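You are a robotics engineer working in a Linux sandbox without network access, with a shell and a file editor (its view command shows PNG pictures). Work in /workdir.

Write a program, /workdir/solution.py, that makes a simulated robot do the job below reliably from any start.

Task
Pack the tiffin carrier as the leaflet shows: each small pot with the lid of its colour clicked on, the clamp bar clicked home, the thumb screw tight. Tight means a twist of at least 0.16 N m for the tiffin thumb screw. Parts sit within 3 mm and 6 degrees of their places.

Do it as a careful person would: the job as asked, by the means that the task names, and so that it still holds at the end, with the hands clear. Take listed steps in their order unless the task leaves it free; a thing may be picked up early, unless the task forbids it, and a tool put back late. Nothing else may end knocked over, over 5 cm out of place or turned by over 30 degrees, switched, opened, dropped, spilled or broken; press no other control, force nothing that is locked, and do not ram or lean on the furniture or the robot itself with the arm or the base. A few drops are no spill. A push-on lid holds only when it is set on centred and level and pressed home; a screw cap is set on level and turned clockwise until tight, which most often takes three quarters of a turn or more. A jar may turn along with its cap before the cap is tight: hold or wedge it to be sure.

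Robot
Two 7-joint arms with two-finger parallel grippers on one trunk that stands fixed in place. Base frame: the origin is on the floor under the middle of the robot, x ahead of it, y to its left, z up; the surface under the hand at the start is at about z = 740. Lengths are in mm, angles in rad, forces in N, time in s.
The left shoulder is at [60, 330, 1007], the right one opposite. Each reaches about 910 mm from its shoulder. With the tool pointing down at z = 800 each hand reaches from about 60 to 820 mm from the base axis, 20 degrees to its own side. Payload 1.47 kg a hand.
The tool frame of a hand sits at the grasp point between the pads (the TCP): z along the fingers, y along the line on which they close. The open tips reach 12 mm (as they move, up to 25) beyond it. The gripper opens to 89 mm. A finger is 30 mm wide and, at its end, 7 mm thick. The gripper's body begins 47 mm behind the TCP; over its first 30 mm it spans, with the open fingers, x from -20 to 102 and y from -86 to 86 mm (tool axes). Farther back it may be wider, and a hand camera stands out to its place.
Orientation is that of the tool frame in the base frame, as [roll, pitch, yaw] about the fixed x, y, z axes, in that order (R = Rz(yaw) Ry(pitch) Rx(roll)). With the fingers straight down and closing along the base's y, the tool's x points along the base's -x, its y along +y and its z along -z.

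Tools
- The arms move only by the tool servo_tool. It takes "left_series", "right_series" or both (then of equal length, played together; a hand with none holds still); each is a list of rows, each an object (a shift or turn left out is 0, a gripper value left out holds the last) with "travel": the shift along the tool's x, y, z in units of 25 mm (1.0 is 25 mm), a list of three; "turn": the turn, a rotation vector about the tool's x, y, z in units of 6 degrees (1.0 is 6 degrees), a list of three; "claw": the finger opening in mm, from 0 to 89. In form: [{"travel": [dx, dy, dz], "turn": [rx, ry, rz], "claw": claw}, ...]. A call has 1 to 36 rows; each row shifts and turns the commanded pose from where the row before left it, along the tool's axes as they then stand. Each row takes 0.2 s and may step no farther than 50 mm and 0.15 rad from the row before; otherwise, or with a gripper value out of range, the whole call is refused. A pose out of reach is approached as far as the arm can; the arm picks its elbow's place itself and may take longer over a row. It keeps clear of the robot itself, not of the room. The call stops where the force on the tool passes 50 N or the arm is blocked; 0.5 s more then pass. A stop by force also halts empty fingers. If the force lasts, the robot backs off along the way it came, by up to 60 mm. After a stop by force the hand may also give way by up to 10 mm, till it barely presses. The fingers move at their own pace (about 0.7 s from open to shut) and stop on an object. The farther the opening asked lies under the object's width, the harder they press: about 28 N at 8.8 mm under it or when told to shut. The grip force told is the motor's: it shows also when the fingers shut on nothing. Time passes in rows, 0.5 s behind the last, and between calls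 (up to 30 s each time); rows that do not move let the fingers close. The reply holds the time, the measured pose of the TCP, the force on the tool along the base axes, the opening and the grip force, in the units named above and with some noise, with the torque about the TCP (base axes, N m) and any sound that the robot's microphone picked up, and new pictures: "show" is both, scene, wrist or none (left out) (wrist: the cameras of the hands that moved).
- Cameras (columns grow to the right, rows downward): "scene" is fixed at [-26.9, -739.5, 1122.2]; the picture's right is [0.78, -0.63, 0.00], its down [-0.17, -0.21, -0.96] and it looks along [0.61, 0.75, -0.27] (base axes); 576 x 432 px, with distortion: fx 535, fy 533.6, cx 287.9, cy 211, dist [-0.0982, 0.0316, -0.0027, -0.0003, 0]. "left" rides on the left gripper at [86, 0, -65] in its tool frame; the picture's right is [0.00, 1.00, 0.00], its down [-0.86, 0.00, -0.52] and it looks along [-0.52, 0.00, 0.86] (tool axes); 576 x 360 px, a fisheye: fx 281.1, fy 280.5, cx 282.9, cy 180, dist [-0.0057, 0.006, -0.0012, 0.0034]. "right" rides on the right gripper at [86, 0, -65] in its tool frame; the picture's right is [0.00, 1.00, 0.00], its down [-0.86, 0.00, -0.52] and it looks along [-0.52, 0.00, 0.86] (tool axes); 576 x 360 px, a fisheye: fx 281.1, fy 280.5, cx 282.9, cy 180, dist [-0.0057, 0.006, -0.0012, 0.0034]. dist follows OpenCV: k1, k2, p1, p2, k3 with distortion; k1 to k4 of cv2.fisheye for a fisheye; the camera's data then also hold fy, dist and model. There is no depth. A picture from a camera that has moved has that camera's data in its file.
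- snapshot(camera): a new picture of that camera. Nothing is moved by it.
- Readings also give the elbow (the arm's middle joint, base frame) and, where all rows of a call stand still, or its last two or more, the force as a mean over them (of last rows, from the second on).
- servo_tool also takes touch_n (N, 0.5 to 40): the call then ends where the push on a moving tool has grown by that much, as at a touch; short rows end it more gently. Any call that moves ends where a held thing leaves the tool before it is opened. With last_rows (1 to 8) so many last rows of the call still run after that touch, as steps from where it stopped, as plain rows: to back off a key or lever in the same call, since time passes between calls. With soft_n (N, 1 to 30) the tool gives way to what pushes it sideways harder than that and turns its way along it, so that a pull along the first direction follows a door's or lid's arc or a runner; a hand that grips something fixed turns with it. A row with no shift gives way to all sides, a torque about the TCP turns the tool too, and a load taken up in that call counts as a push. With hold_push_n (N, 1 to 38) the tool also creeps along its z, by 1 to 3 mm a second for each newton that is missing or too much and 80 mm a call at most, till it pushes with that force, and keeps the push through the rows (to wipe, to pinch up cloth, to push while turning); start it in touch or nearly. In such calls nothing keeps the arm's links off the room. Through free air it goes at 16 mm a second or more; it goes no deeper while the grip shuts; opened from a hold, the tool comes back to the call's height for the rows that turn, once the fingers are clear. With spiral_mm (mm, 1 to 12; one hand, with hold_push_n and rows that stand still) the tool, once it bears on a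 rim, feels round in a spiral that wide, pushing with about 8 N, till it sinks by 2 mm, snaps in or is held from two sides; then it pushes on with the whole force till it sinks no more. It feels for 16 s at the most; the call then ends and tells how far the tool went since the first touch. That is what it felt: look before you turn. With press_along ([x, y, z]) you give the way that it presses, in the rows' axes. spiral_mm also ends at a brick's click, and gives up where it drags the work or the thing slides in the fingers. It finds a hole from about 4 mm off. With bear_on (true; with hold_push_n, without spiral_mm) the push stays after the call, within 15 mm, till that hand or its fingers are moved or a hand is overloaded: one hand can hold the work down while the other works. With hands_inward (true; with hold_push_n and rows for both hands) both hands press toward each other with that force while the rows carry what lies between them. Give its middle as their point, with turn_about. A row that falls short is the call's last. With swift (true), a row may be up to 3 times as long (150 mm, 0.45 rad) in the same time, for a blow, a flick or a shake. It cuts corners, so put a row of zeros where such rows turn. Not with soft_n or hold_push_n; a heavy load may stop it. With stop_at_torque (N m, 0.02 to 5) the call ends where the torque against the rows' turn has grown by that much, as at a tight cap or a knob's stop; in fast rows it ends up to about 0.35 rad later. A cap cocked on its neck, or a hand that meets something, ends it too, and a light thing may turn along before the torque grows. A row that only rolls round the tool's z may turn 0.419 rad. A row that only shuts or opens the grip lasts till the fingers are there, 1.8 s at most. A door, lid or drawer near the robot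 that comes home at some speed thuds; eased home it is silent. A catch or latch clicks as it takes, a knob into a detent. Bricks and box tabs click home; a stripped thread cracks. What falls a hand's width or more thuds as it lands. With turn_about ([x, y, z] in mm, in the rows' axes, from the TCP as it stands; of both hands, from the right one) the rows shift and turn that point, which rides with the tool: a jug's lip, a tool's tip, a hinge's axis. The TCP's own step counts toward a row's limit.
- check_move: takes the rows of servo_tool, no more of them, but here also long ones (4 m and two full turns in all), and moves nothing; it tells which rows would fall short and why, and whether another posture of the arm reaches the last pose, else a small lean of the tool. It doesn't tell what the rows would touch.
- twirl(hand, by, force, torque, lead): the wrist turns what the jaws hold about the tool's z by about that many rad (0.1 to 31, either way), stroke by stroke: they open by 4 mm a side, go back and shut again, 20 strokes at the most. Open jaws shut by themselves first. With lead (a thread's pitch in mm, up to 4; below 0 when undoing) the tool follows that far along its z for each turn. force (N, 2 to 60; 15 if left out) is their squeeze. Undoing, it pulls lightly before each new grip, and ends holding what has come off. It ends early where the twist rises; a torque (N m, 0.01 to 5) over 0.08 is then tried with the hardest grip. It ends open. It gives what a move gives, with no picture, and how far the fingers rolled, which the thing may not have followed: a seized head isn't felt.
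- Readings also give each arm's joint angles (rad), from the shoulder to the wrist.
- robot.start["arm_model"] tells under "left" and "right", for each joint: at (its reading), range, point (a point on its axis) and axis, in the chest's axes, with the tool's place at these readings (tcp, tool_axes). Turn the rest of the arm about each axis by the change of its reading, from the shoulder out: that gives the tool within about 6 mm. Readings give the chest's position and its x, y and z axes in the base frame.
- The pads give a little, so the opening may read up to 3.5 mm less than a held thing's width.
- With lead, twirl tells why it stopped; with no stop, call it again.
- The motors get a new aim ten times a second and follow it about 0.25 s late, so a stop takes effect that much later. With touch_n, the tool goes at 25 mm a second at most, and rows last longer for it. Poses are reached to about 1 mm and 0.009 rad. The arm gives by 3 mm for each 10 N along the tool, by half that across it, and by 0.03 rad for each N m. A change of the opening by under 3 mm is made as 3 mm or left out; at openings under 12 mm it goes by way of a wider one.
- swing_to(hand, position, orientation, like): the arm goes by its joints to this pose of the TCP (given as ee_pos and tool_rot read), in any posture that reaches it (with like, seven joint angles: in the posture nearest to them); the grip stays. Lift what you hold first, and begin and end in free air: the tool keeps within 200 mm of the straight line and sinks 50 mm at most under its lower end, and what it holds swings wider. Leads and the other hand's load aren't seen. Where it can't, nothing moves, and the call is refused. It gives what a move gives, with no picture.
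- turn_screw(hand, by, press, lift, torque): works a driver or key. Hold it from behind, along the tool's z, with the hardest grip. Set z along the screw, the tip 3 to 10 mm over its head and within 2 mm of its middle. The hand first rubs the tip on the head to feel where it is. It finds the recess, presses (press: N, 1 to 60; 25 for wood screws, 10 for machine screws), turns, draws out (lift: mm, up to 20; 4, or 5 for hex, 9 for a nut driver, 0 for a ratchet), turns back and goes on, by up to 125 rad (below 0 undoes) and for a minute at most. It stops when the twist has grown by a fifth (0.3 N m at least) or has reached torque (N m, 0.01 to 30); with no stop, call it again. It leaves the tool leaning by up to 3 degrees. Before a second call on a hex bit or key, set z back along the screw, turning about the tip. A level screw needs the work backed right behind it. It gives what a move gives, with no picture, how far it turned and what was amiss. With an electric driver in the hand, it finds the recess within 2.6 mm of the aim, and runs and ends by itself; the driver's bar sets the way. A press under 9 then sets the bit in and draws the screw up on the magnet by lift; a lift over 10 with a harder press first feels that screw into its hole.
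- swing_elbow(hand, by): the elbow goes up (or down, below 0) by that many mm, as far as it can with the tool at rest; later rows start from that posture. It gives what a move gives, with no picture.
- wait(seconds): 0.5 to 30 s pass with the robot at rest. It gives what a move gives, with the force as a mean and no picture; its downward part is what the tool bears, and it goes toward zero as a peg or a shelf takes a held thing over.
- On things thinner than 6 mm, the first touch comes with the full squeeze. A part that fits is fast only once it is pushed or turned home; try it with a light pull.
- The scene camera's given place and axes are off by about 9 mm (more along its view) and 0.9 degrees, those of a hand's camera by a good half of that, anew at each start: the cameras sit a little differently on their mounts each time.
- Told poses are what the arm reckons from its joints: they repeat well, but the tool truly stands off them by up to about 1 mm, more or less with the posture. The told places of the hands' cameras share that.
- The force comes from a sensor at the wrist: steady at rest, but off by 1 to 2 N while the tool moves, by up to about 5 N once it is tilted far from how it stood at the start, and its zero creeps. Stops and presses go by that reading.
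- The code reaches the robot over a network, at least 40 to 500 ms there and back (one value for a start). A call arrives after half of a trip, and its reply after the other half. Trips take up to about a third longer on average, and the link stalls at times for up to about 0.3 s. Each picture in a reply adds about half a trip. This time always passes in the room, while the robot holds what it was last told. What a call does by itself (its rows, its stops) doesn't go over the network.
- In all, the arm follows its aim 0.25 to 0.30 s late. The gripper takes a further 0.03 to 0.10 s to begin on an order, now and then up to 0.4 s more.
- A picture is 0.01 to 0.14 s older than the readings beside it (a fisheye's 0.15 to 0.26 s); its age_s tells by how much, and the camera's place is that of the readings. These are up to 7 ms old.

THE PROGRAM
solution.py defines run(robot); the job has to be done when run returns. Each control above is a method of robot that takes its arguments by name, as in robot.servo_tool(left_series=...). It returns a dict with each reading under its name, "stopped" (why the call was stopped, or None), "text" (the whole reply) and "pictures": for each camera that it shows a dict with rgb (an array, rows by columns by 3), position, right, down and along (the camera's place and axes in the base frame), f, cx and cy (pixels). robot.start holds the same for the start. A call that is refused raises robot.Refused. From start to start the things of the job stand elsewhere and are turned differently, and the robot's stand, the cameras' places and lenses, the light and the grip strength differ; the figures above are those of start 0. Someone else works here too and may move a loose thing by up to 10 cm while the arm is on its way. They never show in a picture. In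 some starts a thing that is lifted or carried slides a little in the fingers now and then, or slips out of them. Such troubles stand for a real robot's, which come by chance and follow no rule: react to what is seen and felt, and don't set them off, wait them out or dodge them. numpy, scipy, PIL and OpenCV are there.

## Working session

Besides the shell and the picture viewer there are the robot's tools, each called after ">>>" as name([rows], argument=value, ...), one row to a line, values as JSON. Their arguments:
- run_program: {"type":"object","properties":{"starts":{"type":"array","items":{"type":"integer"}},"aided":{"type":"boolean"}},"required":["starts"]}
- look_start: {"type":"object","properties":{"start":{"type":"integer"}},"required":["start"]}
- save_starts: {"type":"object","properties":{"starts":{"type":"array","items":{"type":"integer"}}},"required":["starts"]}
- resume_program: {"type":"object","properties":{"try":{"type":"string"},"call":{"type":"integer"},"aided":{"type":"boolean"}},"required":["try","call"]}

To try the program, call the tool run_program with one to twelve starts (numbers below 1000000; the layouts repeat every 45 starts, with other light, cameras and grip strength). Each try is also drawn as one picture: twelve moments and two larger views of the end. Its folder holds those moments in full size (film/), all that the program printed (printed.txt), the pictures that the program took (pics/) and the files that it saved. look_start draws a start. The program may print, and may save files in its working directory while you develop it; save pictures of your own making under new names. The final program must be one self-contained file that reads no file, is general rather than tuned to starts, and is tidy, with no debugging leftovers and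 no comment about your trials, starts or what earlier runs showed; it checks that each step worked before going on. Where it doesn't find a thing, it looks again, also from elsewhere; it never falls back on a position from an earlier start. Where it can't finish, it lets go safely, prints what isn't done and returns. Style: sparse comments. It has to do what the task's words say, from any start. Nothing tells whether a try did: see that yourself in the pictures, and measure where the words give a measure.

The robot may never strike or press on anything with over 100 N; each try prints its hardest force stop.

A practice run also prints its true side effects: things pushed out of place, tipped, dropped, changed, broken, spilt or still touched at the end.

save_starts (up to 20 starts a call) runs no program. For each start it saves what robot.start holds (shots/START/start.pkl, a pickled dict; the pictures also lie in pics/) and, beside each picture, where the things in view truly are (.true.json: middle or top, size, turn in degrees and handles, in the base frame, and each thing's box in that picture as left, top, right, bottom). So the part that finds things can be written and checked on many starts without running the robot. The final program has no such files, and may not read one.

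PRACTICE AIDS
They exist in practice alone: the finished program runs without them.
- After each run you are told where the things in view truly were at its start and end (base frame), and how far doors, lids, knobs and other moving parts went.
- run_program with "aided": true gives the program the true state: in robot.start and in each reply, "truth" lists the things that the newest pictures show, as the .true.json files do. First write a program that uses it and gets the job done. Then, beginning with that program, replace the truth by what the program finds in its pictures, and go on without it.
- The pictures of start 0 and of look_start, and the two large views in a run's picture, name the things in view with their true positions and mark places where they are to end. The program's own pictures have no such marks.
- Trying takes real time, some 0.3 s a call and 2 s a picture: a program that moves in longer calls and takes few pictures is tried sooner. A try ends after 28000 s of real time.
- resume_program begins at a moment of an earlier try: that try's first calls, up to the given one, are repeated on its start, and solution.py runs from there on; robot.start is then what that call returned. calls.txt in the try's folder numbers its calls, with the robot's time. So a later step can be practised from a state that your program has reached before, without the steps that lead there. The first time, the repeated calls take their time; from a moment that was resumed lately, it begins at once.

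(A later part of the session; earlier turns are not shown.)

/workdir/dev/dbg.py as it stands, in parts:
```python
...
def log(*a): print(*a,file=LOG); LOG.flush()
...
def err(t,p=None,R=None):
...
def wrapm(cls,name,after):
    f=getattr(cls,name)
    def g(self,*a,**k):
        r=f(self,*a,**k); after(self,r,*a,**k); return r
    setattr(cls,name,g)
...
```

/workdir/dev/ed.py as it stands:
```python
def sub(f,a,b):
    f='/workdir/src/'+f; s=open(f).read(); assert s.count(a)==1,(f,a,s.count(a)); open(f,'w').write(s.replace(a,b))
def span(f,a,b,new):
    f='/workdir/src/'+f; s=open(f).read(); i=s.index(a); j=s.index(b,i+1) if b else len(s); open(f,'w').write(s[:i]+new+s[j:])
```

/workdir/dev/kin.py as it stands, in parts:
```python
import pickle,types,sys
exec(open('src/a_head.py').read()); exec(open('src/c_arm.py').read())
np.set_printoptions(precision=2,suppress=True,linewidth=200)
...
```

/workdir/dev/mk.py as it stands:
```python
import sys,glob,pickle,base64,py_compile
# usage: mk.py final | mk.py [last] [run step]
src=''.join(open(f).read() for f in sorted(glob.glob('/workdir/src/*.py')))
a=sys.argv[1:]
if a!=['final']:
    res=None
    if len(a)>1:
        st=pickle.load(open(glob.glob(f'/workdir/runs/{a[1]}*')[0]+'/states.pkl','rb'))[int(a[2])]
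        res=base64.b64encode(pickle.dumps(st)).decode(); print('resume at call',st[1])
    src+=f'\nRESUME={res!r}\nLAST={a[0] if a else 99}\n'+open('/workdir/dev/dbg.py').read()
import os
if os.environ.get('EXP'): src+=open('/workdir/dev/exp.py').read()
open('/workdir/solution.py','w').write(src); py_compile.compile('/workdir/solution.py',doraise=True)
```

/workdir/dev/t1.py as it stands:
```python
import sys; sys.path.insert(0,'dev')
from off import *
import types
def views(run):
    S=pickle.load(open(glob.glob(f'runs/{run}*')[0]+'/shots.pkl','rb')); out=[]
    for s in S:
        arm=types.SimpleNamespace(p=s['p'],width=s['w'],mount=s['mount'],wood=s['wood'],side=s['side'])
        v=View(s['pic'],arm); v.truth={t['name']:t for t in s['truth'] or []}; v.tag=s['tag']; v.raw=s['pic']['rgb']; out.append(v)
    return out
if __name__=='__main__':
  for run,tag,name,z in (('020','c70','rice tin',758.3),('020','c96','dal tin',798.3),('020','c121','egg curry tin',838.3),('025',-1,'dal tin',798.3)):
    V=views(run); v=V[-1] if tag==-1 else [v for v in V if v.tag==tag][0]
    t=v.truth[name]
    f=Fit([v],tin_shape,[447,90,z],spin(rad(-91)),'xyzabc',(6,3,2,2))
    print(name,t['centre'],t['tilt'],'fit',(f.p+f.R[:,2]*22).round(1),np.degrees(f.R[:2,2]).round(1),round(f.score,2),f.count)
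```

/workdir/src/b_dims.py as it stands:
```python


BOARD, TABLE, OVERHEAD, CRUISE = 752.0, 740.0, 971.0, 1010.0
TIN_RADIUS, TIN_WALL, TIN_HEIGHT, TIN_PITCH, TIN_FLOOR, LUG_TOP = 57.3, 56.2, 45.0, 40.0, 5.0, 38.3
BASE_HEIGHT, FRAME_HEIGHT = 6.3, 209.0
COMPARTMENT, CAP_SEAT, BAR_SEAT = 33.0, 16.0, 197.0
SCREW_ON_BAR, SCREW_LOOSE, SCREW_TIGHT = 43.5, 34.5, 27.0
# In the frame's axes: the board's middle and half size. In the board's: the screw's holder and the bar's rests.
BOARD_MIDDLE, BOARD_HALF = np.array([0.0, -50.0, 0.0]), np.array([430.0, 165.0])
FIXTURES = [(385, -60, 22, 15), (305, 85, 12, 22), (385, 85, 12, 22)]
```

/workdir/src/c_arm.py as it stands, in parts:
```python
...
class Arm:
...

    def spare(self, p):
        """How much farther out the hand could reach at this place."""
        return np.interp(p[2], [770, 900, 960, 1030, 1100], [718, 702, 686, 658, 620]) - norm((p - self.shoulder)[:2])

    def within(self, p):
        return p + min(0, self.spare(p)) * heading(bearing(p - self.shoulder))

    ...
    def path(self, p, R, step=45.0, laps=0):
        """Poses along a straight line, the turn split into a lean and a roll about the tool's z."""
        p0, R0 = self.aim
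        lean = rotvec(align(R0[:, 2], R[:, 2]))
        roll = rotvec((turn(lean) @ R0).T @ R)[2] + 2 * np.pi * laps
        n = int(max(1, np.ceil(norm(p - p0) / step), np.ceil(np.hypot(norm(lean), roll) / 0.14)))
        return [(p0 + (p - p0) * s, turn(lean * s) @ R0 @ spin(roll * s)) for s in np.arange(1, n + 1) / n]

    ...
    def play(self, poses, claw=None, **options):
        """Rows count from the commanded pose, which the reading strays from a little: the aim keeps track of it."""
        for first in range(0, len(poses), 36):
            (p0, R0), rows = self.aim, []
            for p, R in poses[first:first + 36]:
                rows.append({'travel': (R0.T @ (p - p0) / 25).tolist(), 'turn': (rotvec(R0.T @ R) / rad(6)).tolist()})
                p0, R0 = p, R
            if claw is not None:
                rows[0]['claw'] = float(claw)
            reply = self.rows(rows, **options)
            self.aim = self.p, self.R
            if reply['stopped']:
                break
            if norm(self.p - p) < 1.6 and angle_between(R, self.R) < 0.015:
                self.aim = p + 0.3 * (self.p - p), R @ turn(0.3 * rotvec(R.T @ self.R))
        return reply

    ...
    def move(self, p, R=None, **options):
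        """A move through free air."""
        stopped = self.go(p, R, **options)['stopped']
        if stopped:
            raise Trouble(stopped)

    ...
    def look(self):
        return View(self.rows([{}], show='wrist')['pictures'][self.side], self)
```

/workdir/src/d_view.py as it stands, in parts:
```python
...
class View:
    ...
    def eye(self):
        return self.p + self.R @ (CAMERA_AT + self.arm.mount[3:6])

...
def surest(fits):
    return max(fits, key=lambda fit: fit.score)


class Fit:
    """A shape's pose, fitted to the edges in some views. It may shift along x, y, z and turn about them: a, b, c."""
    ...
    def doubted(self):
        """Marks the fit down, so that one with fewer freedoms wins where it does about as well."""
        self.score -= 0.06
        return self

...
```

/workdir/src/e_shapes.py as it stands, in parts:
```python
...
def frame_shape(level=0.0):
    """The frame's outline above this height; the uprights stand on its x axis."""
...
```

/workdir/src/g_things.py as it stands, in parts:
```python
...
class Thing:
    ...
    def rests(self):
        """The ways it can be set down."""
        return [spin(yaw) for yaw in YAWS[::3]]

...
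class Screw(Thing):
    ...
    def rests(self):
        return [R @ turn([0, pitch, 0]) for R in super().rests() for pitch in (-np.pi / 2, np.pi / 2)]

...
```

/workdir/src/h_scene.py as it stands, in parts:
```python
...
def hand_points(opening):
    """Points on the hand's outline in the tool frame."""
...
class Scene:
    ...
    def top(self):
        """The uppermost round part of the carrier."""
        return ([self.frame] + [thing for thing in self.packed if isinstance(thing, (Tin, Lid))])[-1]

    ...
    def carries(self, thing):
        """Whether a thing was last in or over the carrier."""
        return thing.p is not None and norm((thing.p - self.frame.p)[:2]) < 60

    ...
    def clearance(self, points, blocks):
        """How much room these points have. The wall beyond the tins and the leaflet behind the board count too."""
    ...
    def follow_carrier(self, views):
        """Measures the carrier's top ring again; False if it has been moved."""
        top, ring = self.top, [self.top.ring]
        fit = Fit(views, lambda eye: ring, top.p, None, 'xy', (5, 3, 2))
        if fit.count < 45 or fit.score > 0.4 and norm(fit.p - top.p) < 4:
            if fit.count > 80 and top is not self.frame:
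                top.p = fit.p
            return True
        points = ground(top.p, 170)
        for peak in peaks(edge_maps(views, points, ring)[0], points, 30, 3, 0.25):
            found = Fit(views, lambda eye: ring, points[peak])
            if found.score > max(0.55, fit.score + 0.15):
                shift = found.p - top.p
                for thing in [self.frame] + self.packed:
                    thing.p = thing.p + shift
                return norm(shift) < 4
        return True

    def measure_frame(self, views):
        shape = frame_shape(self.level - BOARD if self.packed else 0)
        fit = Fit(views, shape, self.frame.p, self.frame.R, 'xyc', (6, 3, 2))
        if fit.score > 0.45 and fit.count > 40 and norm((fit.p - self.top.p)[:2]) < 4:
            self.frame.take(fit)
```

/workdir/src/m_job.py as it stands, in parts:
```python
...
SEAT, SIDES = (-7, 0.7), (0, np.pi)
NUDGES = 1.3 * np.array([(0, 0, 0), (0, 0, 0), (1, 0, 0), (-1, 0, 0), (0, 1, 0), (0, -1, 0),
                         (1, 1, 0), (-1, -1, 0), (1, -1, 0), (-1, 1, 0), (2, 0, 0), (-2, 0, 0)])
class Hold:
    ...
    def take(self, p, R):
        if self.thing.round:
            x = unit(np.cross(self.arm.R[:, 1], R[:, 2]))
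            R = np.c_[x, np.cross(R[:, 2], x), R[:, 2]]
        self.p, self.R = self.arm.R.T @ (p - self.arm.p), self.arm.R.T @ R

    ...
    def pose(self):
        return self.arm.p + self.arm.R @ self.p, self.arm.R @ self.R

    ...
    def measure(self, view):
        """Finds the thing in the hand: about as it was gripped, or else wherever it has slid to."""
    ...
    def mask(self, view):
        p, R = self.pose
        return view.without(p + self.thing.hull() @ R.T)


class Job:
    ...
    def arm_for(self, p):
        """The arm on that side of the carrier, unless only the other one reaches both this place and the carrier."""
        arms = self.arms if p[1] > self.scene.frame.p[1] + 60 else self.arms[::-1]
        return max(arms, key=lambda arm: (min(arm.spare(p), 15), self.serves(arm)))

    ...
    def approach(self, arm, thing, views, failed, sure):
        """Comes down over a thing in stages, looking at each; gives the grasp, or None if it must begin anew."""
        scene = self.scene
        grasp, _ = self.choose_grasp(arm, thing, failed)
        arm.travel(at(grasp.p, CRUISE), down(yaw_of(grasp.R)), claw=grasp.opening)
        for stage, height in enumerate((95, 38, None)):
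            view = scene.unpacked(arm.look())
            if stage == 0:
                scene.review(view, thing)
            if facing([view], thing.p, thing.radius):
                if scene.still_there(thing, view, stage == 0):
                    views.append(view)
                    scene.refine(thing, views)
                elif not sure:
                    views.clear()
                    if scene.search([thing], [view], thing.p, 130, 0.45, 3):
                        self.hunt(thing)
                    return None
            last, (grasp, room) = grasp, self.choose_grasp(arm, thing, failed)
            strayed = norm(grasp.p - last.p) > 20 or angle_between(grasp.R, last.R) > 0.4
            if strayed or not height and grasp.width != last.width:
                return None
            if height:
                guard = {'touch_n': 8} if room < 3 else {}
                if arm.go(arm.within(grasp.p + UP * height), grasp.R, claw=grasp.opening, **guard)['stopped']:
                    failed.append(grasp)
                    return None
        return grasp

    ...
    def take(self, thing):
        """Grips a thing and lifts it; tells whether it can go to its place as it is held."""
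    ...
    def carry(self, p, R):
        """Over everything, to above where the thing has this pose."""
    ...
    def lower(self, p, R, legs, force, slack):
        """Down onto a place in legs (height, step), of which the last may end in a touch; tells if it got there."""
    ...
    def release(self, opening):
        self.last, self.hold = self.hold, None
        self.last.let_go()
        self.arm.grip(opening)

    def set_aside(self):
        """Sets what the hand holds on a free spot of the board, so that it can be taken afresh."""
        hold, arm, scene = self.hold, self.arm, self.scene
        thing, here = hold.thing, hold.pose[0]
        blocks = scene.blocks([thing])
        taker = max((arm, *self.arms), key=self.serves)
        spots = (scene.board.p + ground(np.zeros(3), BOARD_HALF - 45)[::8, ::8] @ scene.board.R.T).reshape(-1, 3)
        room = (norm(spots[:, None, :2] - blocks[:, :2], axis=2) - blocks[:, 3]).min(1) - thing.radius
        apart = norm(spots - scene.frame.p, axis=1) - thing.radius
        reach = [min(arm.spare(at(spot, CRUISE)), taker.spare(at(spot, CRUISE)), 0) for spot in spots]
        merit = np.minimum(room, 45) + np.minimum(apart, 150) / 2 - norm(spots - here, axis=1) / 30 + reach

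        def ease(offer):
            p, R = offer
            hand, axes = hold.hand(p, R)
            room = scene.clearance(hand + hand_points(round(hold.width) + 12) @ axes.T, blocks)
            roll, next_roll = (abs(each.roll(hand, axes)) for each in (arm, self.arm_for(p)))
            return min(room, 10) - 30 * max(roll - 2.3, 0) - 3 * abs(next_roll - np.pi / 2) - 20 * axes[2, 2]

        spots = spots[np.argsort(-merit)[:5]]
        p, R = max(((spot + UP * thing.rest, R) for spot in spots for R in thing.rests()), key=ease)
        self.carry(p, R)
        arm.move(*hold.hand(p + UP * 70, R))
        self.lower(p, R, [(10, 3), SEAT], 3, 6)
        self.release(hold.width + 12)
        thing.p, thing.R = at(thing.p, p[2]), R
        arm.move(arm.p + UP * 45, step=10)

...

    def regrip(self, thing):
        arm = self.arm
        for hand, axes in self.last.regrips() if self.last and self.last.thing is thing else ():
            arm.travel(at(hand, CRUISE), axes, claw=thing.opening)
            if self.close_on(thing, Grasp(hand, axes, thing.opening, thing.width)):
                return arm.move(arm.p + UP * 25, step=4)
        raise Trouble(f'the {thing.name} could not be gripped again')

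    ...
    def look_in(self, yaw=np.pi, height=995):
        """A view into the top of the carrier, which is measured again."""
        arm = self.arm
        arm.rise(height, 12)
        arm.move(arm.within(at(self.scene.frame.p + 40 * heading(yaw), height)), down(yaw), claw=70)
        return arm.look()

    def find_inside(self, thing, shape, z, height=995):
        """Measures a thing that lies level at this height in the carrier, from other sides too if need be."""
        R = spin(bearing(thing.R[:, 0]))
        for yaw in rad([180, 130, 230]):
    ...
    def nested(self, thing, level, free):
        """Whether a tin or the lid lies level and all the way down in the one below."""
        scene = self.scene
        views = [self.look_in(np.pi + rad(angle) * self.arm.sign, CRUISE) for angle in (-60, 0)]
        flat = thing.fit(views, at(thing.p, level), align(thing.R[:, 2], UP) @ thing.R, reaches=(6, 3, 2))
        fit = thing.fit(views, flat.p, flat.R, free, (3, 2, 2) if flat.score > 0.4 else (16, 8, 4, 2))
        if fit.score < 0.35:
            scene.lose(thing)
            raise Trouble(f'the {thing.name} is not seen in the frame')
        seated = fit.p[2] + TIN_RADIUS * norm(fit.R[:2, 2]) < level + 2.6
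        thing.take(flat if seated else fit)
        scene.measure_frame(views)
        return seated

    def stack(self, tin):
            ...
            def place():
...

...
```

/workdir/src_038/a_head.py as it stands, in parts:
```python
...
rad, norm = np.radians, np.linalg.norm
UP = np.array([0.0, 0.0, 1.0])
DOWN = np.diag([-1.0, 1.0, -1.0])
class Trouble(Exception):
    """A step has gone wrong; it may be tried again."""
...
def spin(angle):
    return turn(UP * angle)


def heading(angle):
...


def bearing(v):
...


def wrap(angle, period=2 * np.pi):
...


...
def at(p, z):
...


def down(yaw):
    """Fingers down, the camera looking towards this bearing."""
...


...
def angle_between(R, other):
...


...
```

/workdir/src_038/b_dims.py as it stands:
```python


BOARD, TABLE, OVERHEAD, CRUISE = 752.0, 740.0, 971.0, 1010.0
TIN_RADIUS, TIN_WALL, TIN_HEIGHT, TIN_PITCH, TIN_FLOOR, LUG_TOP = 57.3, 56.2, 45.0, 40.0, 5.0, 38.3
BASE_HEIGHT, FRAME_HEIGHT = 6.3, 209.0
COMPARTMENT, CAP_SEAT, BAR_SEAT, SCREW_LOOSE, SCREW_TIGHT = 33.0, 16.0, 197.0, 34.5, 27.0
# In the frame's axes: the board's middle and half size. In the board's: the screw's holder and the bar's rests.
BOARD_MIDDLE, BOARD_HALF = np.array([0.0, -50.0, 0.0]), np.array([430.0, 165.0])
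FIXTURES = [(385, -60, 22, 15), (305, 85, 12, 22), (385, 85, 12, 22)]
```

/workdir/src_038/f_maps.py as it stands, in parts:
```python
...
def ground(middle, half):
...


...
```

```bash
cd /workdir && rm -rf src_043 && cp -r src src_043 && cat > /tmp/e1.py <<'EOF'
import sys; sys.path.insert(0,'/workdir/dev')
from ed import *
sub('b_dims.py','752.0, 740.0, 971.0, 1010.0','752.0, 740.0, 988.0, 1010.0')
sub('c_arm.py',"""            if reply['stopped']:
                break
            if norm(self.p - p) < 1.6""","""            if reply['stopped'] or norm(self.p - p) > 10:
                break
            if norm(self.p - p) < 1.6""")
sub('c_arm.py','''    def spare(self, p):
        """How much farther out the hand could reach at this place."""
''','''    def spare(self, p, R=DOWN):
        """How much farther out the hand could reach at this pose."""
        p = p - 230 * (R[:, 2] + UP)
''')
span('m_job.py','    def set_aside(self):','    def regrip(self, thing):','''    def free_pose(self, barred):
        """A pose on the board for what the hand holds, with room around it and within easy reach."""
        hold, arm, scene = self.hold, self.arm, self.scene
        thing, blocks = hold.thing, scene.blocks([hold.thing])
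        taker = max((arm, *self.arms), key=self.serves)
        spots = (scene.board.p + ground(np.zeros(3), BOARD_HALF - 45)[::8, ::8] @ scene.board.R.T).reshape(-1, 3)
        room = (norm(spots[:, None, :2] - blocks[:, :2], axis=2) - blocks[:, 3]).min(1) - thing.radius
        apart = norm(spots - scene.frame.p, axis=1) - thing.radius
        reach = [min(arm.spare(at(spot, CRUISE)), taker.spare(at(spot, CRUISE)), 0) for spot in spots]
        merit = np.minimum(room, 45) + np.minimum(apart, 150) / 2 - norm(spots - hold.pose[0], axis=1) / 30 + reach
        merit -= np.maximum(-arm.sign * spots[:, 1] - 150, 0) / 2
        for spot in barred:
            merit[norm(spots - spot, axis=1) < 100] -= 100

        def ease(offer):
            p, R = offer
            hand, axes = hold.hand(p, R)
            room = scene.clearance(hand + hand_points(round(hold.width) + 12) @ axes.T, blocks)
            roll, next_roll = (abs(each.roll(hand, axes)) for each in (arm, self.arm_for(p)))
            return (min(room, 10) + min(arm.spare(at(hand, CRUISE), axes), 0) / 4 - 30 * max(roll - 2.3, 0)
                    - 3 * abs(next_roll - np.pi / 2) - 20 * axes[2, 2])

        return max(((spot + UP * thing.rest, R) for spot in spots[np.argsort(-merit)[:5]] for R in thing.rests()),
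                   key=ease)

    def set_aside(self):
        """Sets what the hand holds on a free spot of the board, so that it can be taken afresh."""
        hold, arm, barred = self.hold, self.arm, []
        while len(barred) < 4:
            p, R = self.free_pose(barred)
            hand, axes = hold.hand(p, R)
            self.carry(p, R)
            if norm((arm.p - hand)[:2]) < 50:
                arm.move(hand + UP * 70, axes)
                self.lower(p, R, [(10, 3), SEAT], 3, 6)
            if norm(arm.p - hand) < 25:
                self.release(hold.width + 12)
                hold.thing.p, hold.thing.R = at(hold.thing.p, p[2]), R
                return arm.move(arm.p + UP * 45, step=10)
            barred.append(p)
        raise Trouble(f'the {hold.thing.name} could not be set down')

    def put(self, place, legs, force=2.0, slack=2.5):
        """Brings what the hand holds to its place in the carrier, looking at both before it goes down."""
        hold, arm = self.hold, self.arm
        for tried, nudge in enumerate(NUDGES):
            self.carry(*place())
            view = arm.look()
            hold.measure(view)
            if not self.scene.follow_carrier([hold.mask(view)]):
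                break
            (p, R), arm.snapped = place(), False
            if self.lower(p + R @ nudge, R, legs, force, slack + tried / 8):
                return
        self.set_aside()
        views = self.look_round()
        self.scene.follow_carrier(views)
        self.scene.measure_frame(views)
        raise Trouble(f'the {hold.thing.name} does not go into its place')

''')
sub('m_job.py','''        arm.move(arm.within(at(self.scene.frame.p + 40 * heading(yaw), height)), down(yaw), claw=70)
        return arm.look()
''','''        arm.move(arm.within(at(self.scene.frame.p + 40 * heading(yaw), height)), down(yaw), claw=70)
        return arm.look()

    def look_round(self):
        return [self.look_in(np.pi + rad(angle) * self.arm.sign, CRUISE) for angle in (-60, 0)]
''')
sub('m_job.py','''        scene = self.scene
        views = [self.look_in(np.pi + rad(angle) * self.arm.sign, CRUISE) for angle in (-60, 0)]
''','''        scene, views = self.scene, self.look_round()
''')
sub('m_job.py','''        scene.measure_frame(views)
        return seated
''','''        scene.measure_frame(views)
        return seated and (thing.round or abs(thing.R[:, 0] @ scene.frame.R[:, 1]) < 0.1)
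''')
span('h_scene.py','            if found.score > max(0.55, fit.score + 0.15):',None,'''            if found.score > max(0.55, fit.score + 0.15):
                shift = found.p - top.p
                self.move_carrier(shift, np.eye(3))
                self.measure_frame(views)
                return norm(shift) < 4
        return True

    def move_carrier(self, shift, R):
        middle = self.frame.p
        for thing in [thing for thing in [self.frame] + self.packed + self.loose if self.carries(thing)]:
            thing.p, thing.R = middle + shift + R @ (thing.p - middle), R @ thing.R

    def measure_frame(self, views):
        """Fits the uprights where they were, or else turned about the carrier's middle."""
        frame, shape = self.frame, frame_shape(self.level - BOARD if self.packed else 0)
        for yaws, least in (([0], 0.45), (rad(np.arange(-90, 90, 4)), 0.55)):
            fits = [Fit(views, shape, frame.p, spin(yaw) @ frame.R, 'xyc', (6, 3, 2)) for yaw in yaws]
            fits = [fit for fit in fits if fit.score > least and fit.count > 40 and norm((fit.p - self.top.p)[:2]) < 4]
            if fits:
                fit = surest(fits)
                if angle_between(fit.R, frame.R) > 0.05:
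                    self.move_carrier(0, fit.R @ frame.R.T)
                return frame.take(fit)
''')
EOF
python3 /tmp/e1.py; cat dev/u5.py | head -40; grep -n "nested" runs/043_start51/log.txt | cut -c1-200
```

```text
import sys,re; sys.path.insert(0,'dev')
from t1 import *
def holds(runs,names):
    """view, name, prior in-hand position, log line"""
    out=[]
    for run in runs:
        V=views(run); last=None; dp=None; seen=set()
        for l in open(glob.glob(f'runs/{run}*')[0]+'/log.txt'):
            if l.startswith('  shot'): last=int(l.split()[1]); F=[]
            m=re.match(r'      fit (\w+) (\d+) .*dp \[(.*?)\]',l)
            if m: F.append(np.array(m[3].split(),float))
            m=re.match(r'    hold (.*?) \[(.*?)\]',l)
            if m and m[1] in names and m[1] not in seen:
                seen.add(m[1]); out.append((V[last],m[1],np.array(m[2].split(),float),F,run))
    return out
def marked(v,f,k=4,box=440):
    im=cv2.resize(np.clip((v.raw/255.)**0.6*255,0,255).astype(np.uint8),None,fx=k,fy=k,interpolation=cv2.INTER_CUBIC)
    _,pts,found,nrm,w=f.marks[0]; uv=v.project(f.p+pts@f.R.T)
    for u,g,ww in zip(uv,found,w):
        cv2.circle(im,tuple(((u+.5)*k-.5).round().astype(int).tolist()),1,(0,255,255),-1)
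        cv2.circle(im,tuple(((g+.5)*k-.5).round().astype(int).tolist()),1,(255,int(255*(1-ww)),int(255*(1-ww))),-1)
    c=((uv.min(0)+uv.max(0))/2*k).astype(int); im=np.pad(im,((box,box),(box,box),(0,0)))
    return im[c[1]+box//2:c[1]+box+box//2,c[0]+box//2:c[0]+box+box//2][::-1,::-1].copy()
RUNS29=['026_start0','026_start1']+['029_start%d'%s for s in (3,4,6,7,8)]
if __name__=='__main__':
    ims=[]
    for v,name,h,F,run in holds(RUNS29,('chutney pot',))[1:]:
        p=v.p+v.R@[6,0,39.0]
        f=Fit([v],pot_shape,p,align(UP,-v.R[:,2]),'y',(5,3),v.R); ims.append(marked(v,f)); print(run,round(f.score,2))
    sheet(ims[:6],'dev/a.png',3,1.0)
176:    nested True (array([498. ,  -9.9, 755.5]), array([ 1.4, -0.3]), np.float32(0.9)) [499.3 -10.1 758.3] err [-0.7 -0.1  0.8] dyaw -0.1 tilt 0/0
227:    nested True (array([498.2, -10.4, 797.2]), array([0.2, 0.6]), np.float32(0.87)) [498.4 -10.1 798.3] err [-0.6 -0.1  0.8] dyaw -0.3 tilt 0/0
524:    nested True (array([519. , -10.7, 838.1]), array([-0.8,  0.5]), np.float32(0.97)) [518.6 -10.5 838.3] err [-0.4 -0.5  0.8] dyaw -0.5 tilt 0/0
645:    nested True (array([518.5, -11.6, 877.6]), array([0. , 0.2]), np.float32(0.9)) [518.6 -11.5 878.3] err [-0.4  0.5  0.8] dyaw -0.2 tilt 0/0
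1062:    nested True (array([517.3, -12.4, 917.7]), array([ 0.4, -0.2]), np.float64(0.84)) [517.3 -12.3 918.3] err [-0.7 -1.3  0.3] dyaw 0.0 tilt 0/0
```

```bash
cd /workdir && sed -n 1,40p dev/t1.py; cat > dev/y1.py <<'EOF'
import sys,re,time; sys.path.insert(0,'dev')
from t1 import *
for run in sys.argv[1:]:
    V=views(run); last=None; k=0; out=[]
    for l in open(glob.glob(f'runs/{run}*')[0]+'/log.txt'):
        if l.startswith('  shot'): last=int(l.split()[1])
        if l.startswith('    nested True'):
            vs=V[last-1:last+1]
            t=[v.truth['tiffin frame'] for v in vs if 'tiffin frame' in v.truth]
            level=[0,51.3,91.3,131.3,171.3][k]; k+=1
            if not t: continue
            t=t[0]; shape=frame_shape(level); p=at(t['centre'],752); t0=time.time()
            fits=[Fit(vs,shape,p,spin(rad(t['yaw'])+y+0.03),'xyc',(6,3,2)) for y in rad(np.arange(-90,90,4))]
            d=[abs(wrap(np.degrees(bearing(f.R[:,0]))-t['yaw'],180)) for f in fits]
            ok=[f for f,e in zip(fits,d) if e<2 and norm(f.p-p)<4]; bad=[f for f,e in zip(fits,d) if e>=3 and norm(f.p-p)<4 and f.count>40]
            out.append('%.2f(%d)/%.2f'%(max([f.score for f in ok],default=0),max([f.count for f in ok],default=0),max([f.score for f in bad],default=0)))
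    print(run,*out,'%.1fs'%(time.time()-t0))
EOF
for r in 043_start45 043_start46 043_start47 043_start48 043_start51 043_start52 043_start53 043_start55 039_start49 039_start60 039_start61 039_start64; do python3 dev/y1.py $r & done; wait
```

```text
Shell command timed out.
Tool interaction exceeded 880.0 seconds.
```

```bash

```

```text
(no output)
```

```bash
cd /workdir && pkill -f y1.py; nproc; free -g | head -2; sed -n 1,40p dev/t1.py; ls -la runs/043_start45/shots.pkl
```

```text
2
               total        used        free      shared  buff/cache   available
Mem:               3           0           3           0           0           3
import sys; sys.path.insert(0,'dev')
from off import *
import types
def views(run):
    S=pickle.load(open(glob.glob(f'runs/{run}*')[0]+'/shots.pkl','rb')); out=[]
    for s in S:
        arm=types.SimpleNamespace(p=s['p'],width=s['w'],mount=s['mount'],wood=s['wood'],side=s['side'])
        v=View(s['pic'],arm); v.truth={t['name']:t for t in s['truth'] or []}; v.tag=s['tag']; v.raw=s['pic']['rgb']; out.append(v)
    return out
if __name__=='__main__':
  for run,tag,name,z in (('020','c70','rice tin',758.3),('020','c96','dal tin',798.3),('020','c121','egg curry tin',838.3),('025',-1,'dal tin',798.3)):
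    V=views(run); v=V[-1] if tag==-1 else [v for v in V if v.tag==tag][0]
    t=v.truth[name]
    f=Fit([v],tin_shape,[447,90,z],spin(rad(-91)),'xyzabc',(6,3,2,2))
    print(name,t['centre'],t['tilt'],'fit',(f.p+f.R[:,2]*22).round(1),np.degrees(f.R[:2,2]).round(1),round(f.score,2),f.count)
-rw-r--r-- 1 agent agent 61258205 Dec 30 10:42 runs/043_start45/shots.pkl
```

```bash
cd /workdir && for r in 043_start45 043_start46 043_start47 043_start48 043_start51 043_start52 043_start53 043_start55 039_start49 039_start60 039_start61 039_start64; do timeout 40 python3 dev/y1.py $r; done
```

```text
043_start45 0.63(944)/0.50 0.84(767)/0.50 0.75(557)/0.46 0.65(339)/0.36 0.85(146)/0.42 0.3s
043_start46 0.59(920)/0.42 0.79(744)/0.51 0.79(511)/0.45 0.64(324)/0.38 0.63(134)/0.42 0.3s
043_start47 0.68(918)/0.44 0.76(729)/0.49 0.70(520)/0.42 0.56(325)/0.36 0.5s
043_start48 0.65(954)/0.46 0.73(800)/0.53 0.78(584)/0.50 0.72(376)/0.44 0.69(156)/0.43 0.4s
043_start51 0.68(954)/0.45 0.77(800)/0.49 0.74(584)/0.39 0.65(376)/0.38 0.65(148)/0.38 0.4s
043_start52 0.62(954)/0.49 0.81(800)/0.48 0.74(584)/0.48 0.72(376)/0.42 0.83(156)/0.39 0.4s
043_start53 0.68(950)/0.48 0.78(783)/0.50 0.68(561)/0.51 0.70(337)/0.34 0.69(134)/0.40 0.4s
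043_start55 0.57(954)/0.39 0.78(800)/0.42 0.65(584)/0.40 0.58(376)/0.33 0.64(160)/0.42 0.4s
039_start49 0.63(918)/0.52 0.79(743)/0.54 0.70(525)/0.39 0.67(328)/0.32 0.77(144)/0.39 0.4s
039_start60 0.60(954)/0.43 0.89(800)/0.55 0.78(584)/0.48 0.67(376)/0.37 0.72(153)/0.42 0.4s
039_start61 0.54(954)/0.45 0.80(800)/0.50 0.71(584)/0.45 0.72(376)/0.40 0.91(134)/0.44 0.3s
039_start64 0.57(952)/0.40 0.80(792)/0.52 0.64(572)/0.46 0.67(358)/0.42 0.70(134)/0.43 0.3s
```

```bash
cd /workdir && cat > /tmp/e2.py <<'EOF'
import sys; sys.path.insert(0,'/workdir/dev')
from ed import *
span('h_scene.py','    def measure_frame(self, views):',None,'''    def measure_frame(self, views):
        """Fits the uprights, which may have been turned about the carrier's middle."""
        frame, shape = self.frame, frame_shape(self.level - BOARD if self.packed else 0)
        fits = [Fit(views, shape, frame.p, spin(yaw) @ frame.R, 'xyc', (6, 3, 2)) for yaw in rad(np.arange(-88, 92, 4))]
        turned = [fit.doubted() for fit in fits if angle_between(fit.R, frame.R) > 0.05]
        fits = [fit for fit in fits if fit.score > 0.45 and fit.count > 40 and norm((fit.p - self.top.p)[:2]) < 4]
        if fits:
            fit = surest(fits)
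            if fit in turned:
                self.move_carrier(0, fit.R @ frame.R.T)
            frame.take(fit)
''')
EOF
python3 /tmp/e2.py; awk 'length>120{print FILENAME": "FNR}' src/*.py; python3 dev/mk.py; cat dev/exp.py | head -30; grep -n "^STEP\|^DONE" runs/043_start51/log.txt | head -8
```

```text
_restore=restore
H=[]
def restore(job,d):
    _restore(job,d); NCALL[0]=392; H.append(Hold(job.right,job.scene.screw))
_fetch=Job.fetch
def fetch(job,thing):
    if H: job.hold=H.pop(); return job.hold
    return _fetch(job,thing)
Job.fetch=fetch
1:STEP 0 the frame found
99:DONE 0 call 47 146s 
100:STEP 1 the rice tin in the frame
177:DONE 1 call 89 116s [499.3 -10.1 758.3] err [-0.7 -0.1  0.8] dyaw -0.1 tilt 0/0
178:STEP 2 the dal tin in the frame
228:DONE 2 call 116 71s [498.4 -10.1 798.3] err [-0.6 -0.1  0.8] dyaw -0.3 tilt 0/0
229:STEP 3 the egg curry tin in the frame
415:STEP 3 the egg curry tin in the frame
```

```bash
cd /workdir && cat > dev/exp.py <<'EOF'

OVERHEAD=971.0
wrapm(Scene,'measure_frame',lambda s,r,v:log('    frame',err(s.frame)))
EOF
EXP=1 python3 dev/mk.py 5 043_start51 3; ls runs/043_start51
```

```text
resume at call 116
calls.txt
film
film.png
log.txt
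pics
printed.txt
shots.pkl
solution.py
states.pkl
```

>>> resume_program(try="043_start51", call=116, aided=true)

```text
start 51: the program ran to its end; ended at 428 s after 73 calls; force stops 0; side effects: none; picture: runs/044_start51/film.png
truly, at the start (base frame, mm): rice tin middle [621.0, 162.0, 774.0], turned -174.0 degrees; dal tin middle [602.0, 371.0, 774.0], turned -40.0 degrees; egg curry tin middle [357.0, 369.0, 774.0], turned -100.0 degrees; divided tin middle [370.0, 165.0, 774.0], turned -90.0 degrees; chutney pot middle [326.0, 14.0, 764.0], turned -76.0 degrees; laddoo middle [432.0, -152.0, 768.0], turned 119.0 degrees; pickle pot middle [341.0, -102.0, 764.0], turned -118.0 degrees; laddoo middle [361.0, -287.0, 768.0], turned -99.0 degrees; tiffin lid middle [565.0, -192.0, 765.0], turned 146.0 degrees; chutney pot lid middle [323.0, -212.0, 758.0], turned -120.0 degrees; pickle pot lid middle [434.0, -244.0, 758.0], turned 13.0 degrees; tiffin clamp bar middle [535.0, -355.0, 770.0], turned -90.0 degrees; tiffin thumb screw middle [304.0, -417.0, 767.0], turned 53.0 degrees; tiffin frame middle [500.0, -10.0, 856.0], turned -90.0 degrees; tiffin parts board middle [450.0, -10.0, 757.0], turned -90.0 degrees
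truly, at the end (base frame, mm): rice tin middle [518.0, -7.0, 780.0], turned -109.0 degrees; dal tin middle [517.0, -7.0, 820.0], turned -108.0 degrees; egg curry tin middle [517.0, -7.0, 860.0], turned 72.0 degrees; divided tin middle [516.0, -7.0, 900.0], turned -108.0 degrees; chutney pot middle [326.0, 14.0, 764.0], turned -76.0 degrees; laddoo middle [432.0, -152.0, 768.0], turned 119.0 degrees; pickle pot middle [341.0, -102.0, 764.0], turned -118.0 degrees; laddoo middle [361.0, -287.0, 768.0], turned -99.0 degrees; tiffin lid middle [565.0, -192.0, 765.0], turned 146.0 degrees; chutney pot lid middle [323.0, -212.0, 758.0], turned -120.0 degrees; pickle pot lid middle [434.0, -244.0, 758.0], turned 13.0 degrees; tiffin clamp bar middle [535.0, -355.0, 770.0], turned -90.0 degrees; tiffin thumb screw middle [306.0, -415.0, 767.0], turned 34.0 degrees
  !! set_aside
  !! TROUBLE 141 the egg curry tin does not go into its place
Trouble: the egg curry tin does not go into its place
steps done 5 calls 189 shots 18 176s
```

```bash
cd /workdir && python3 dev/mk.py; df -h /workdir | tail -1; du -sh runs
```

```text
/dev/vda        252G  6.1G   76G   8% /
4.7G	runs
```

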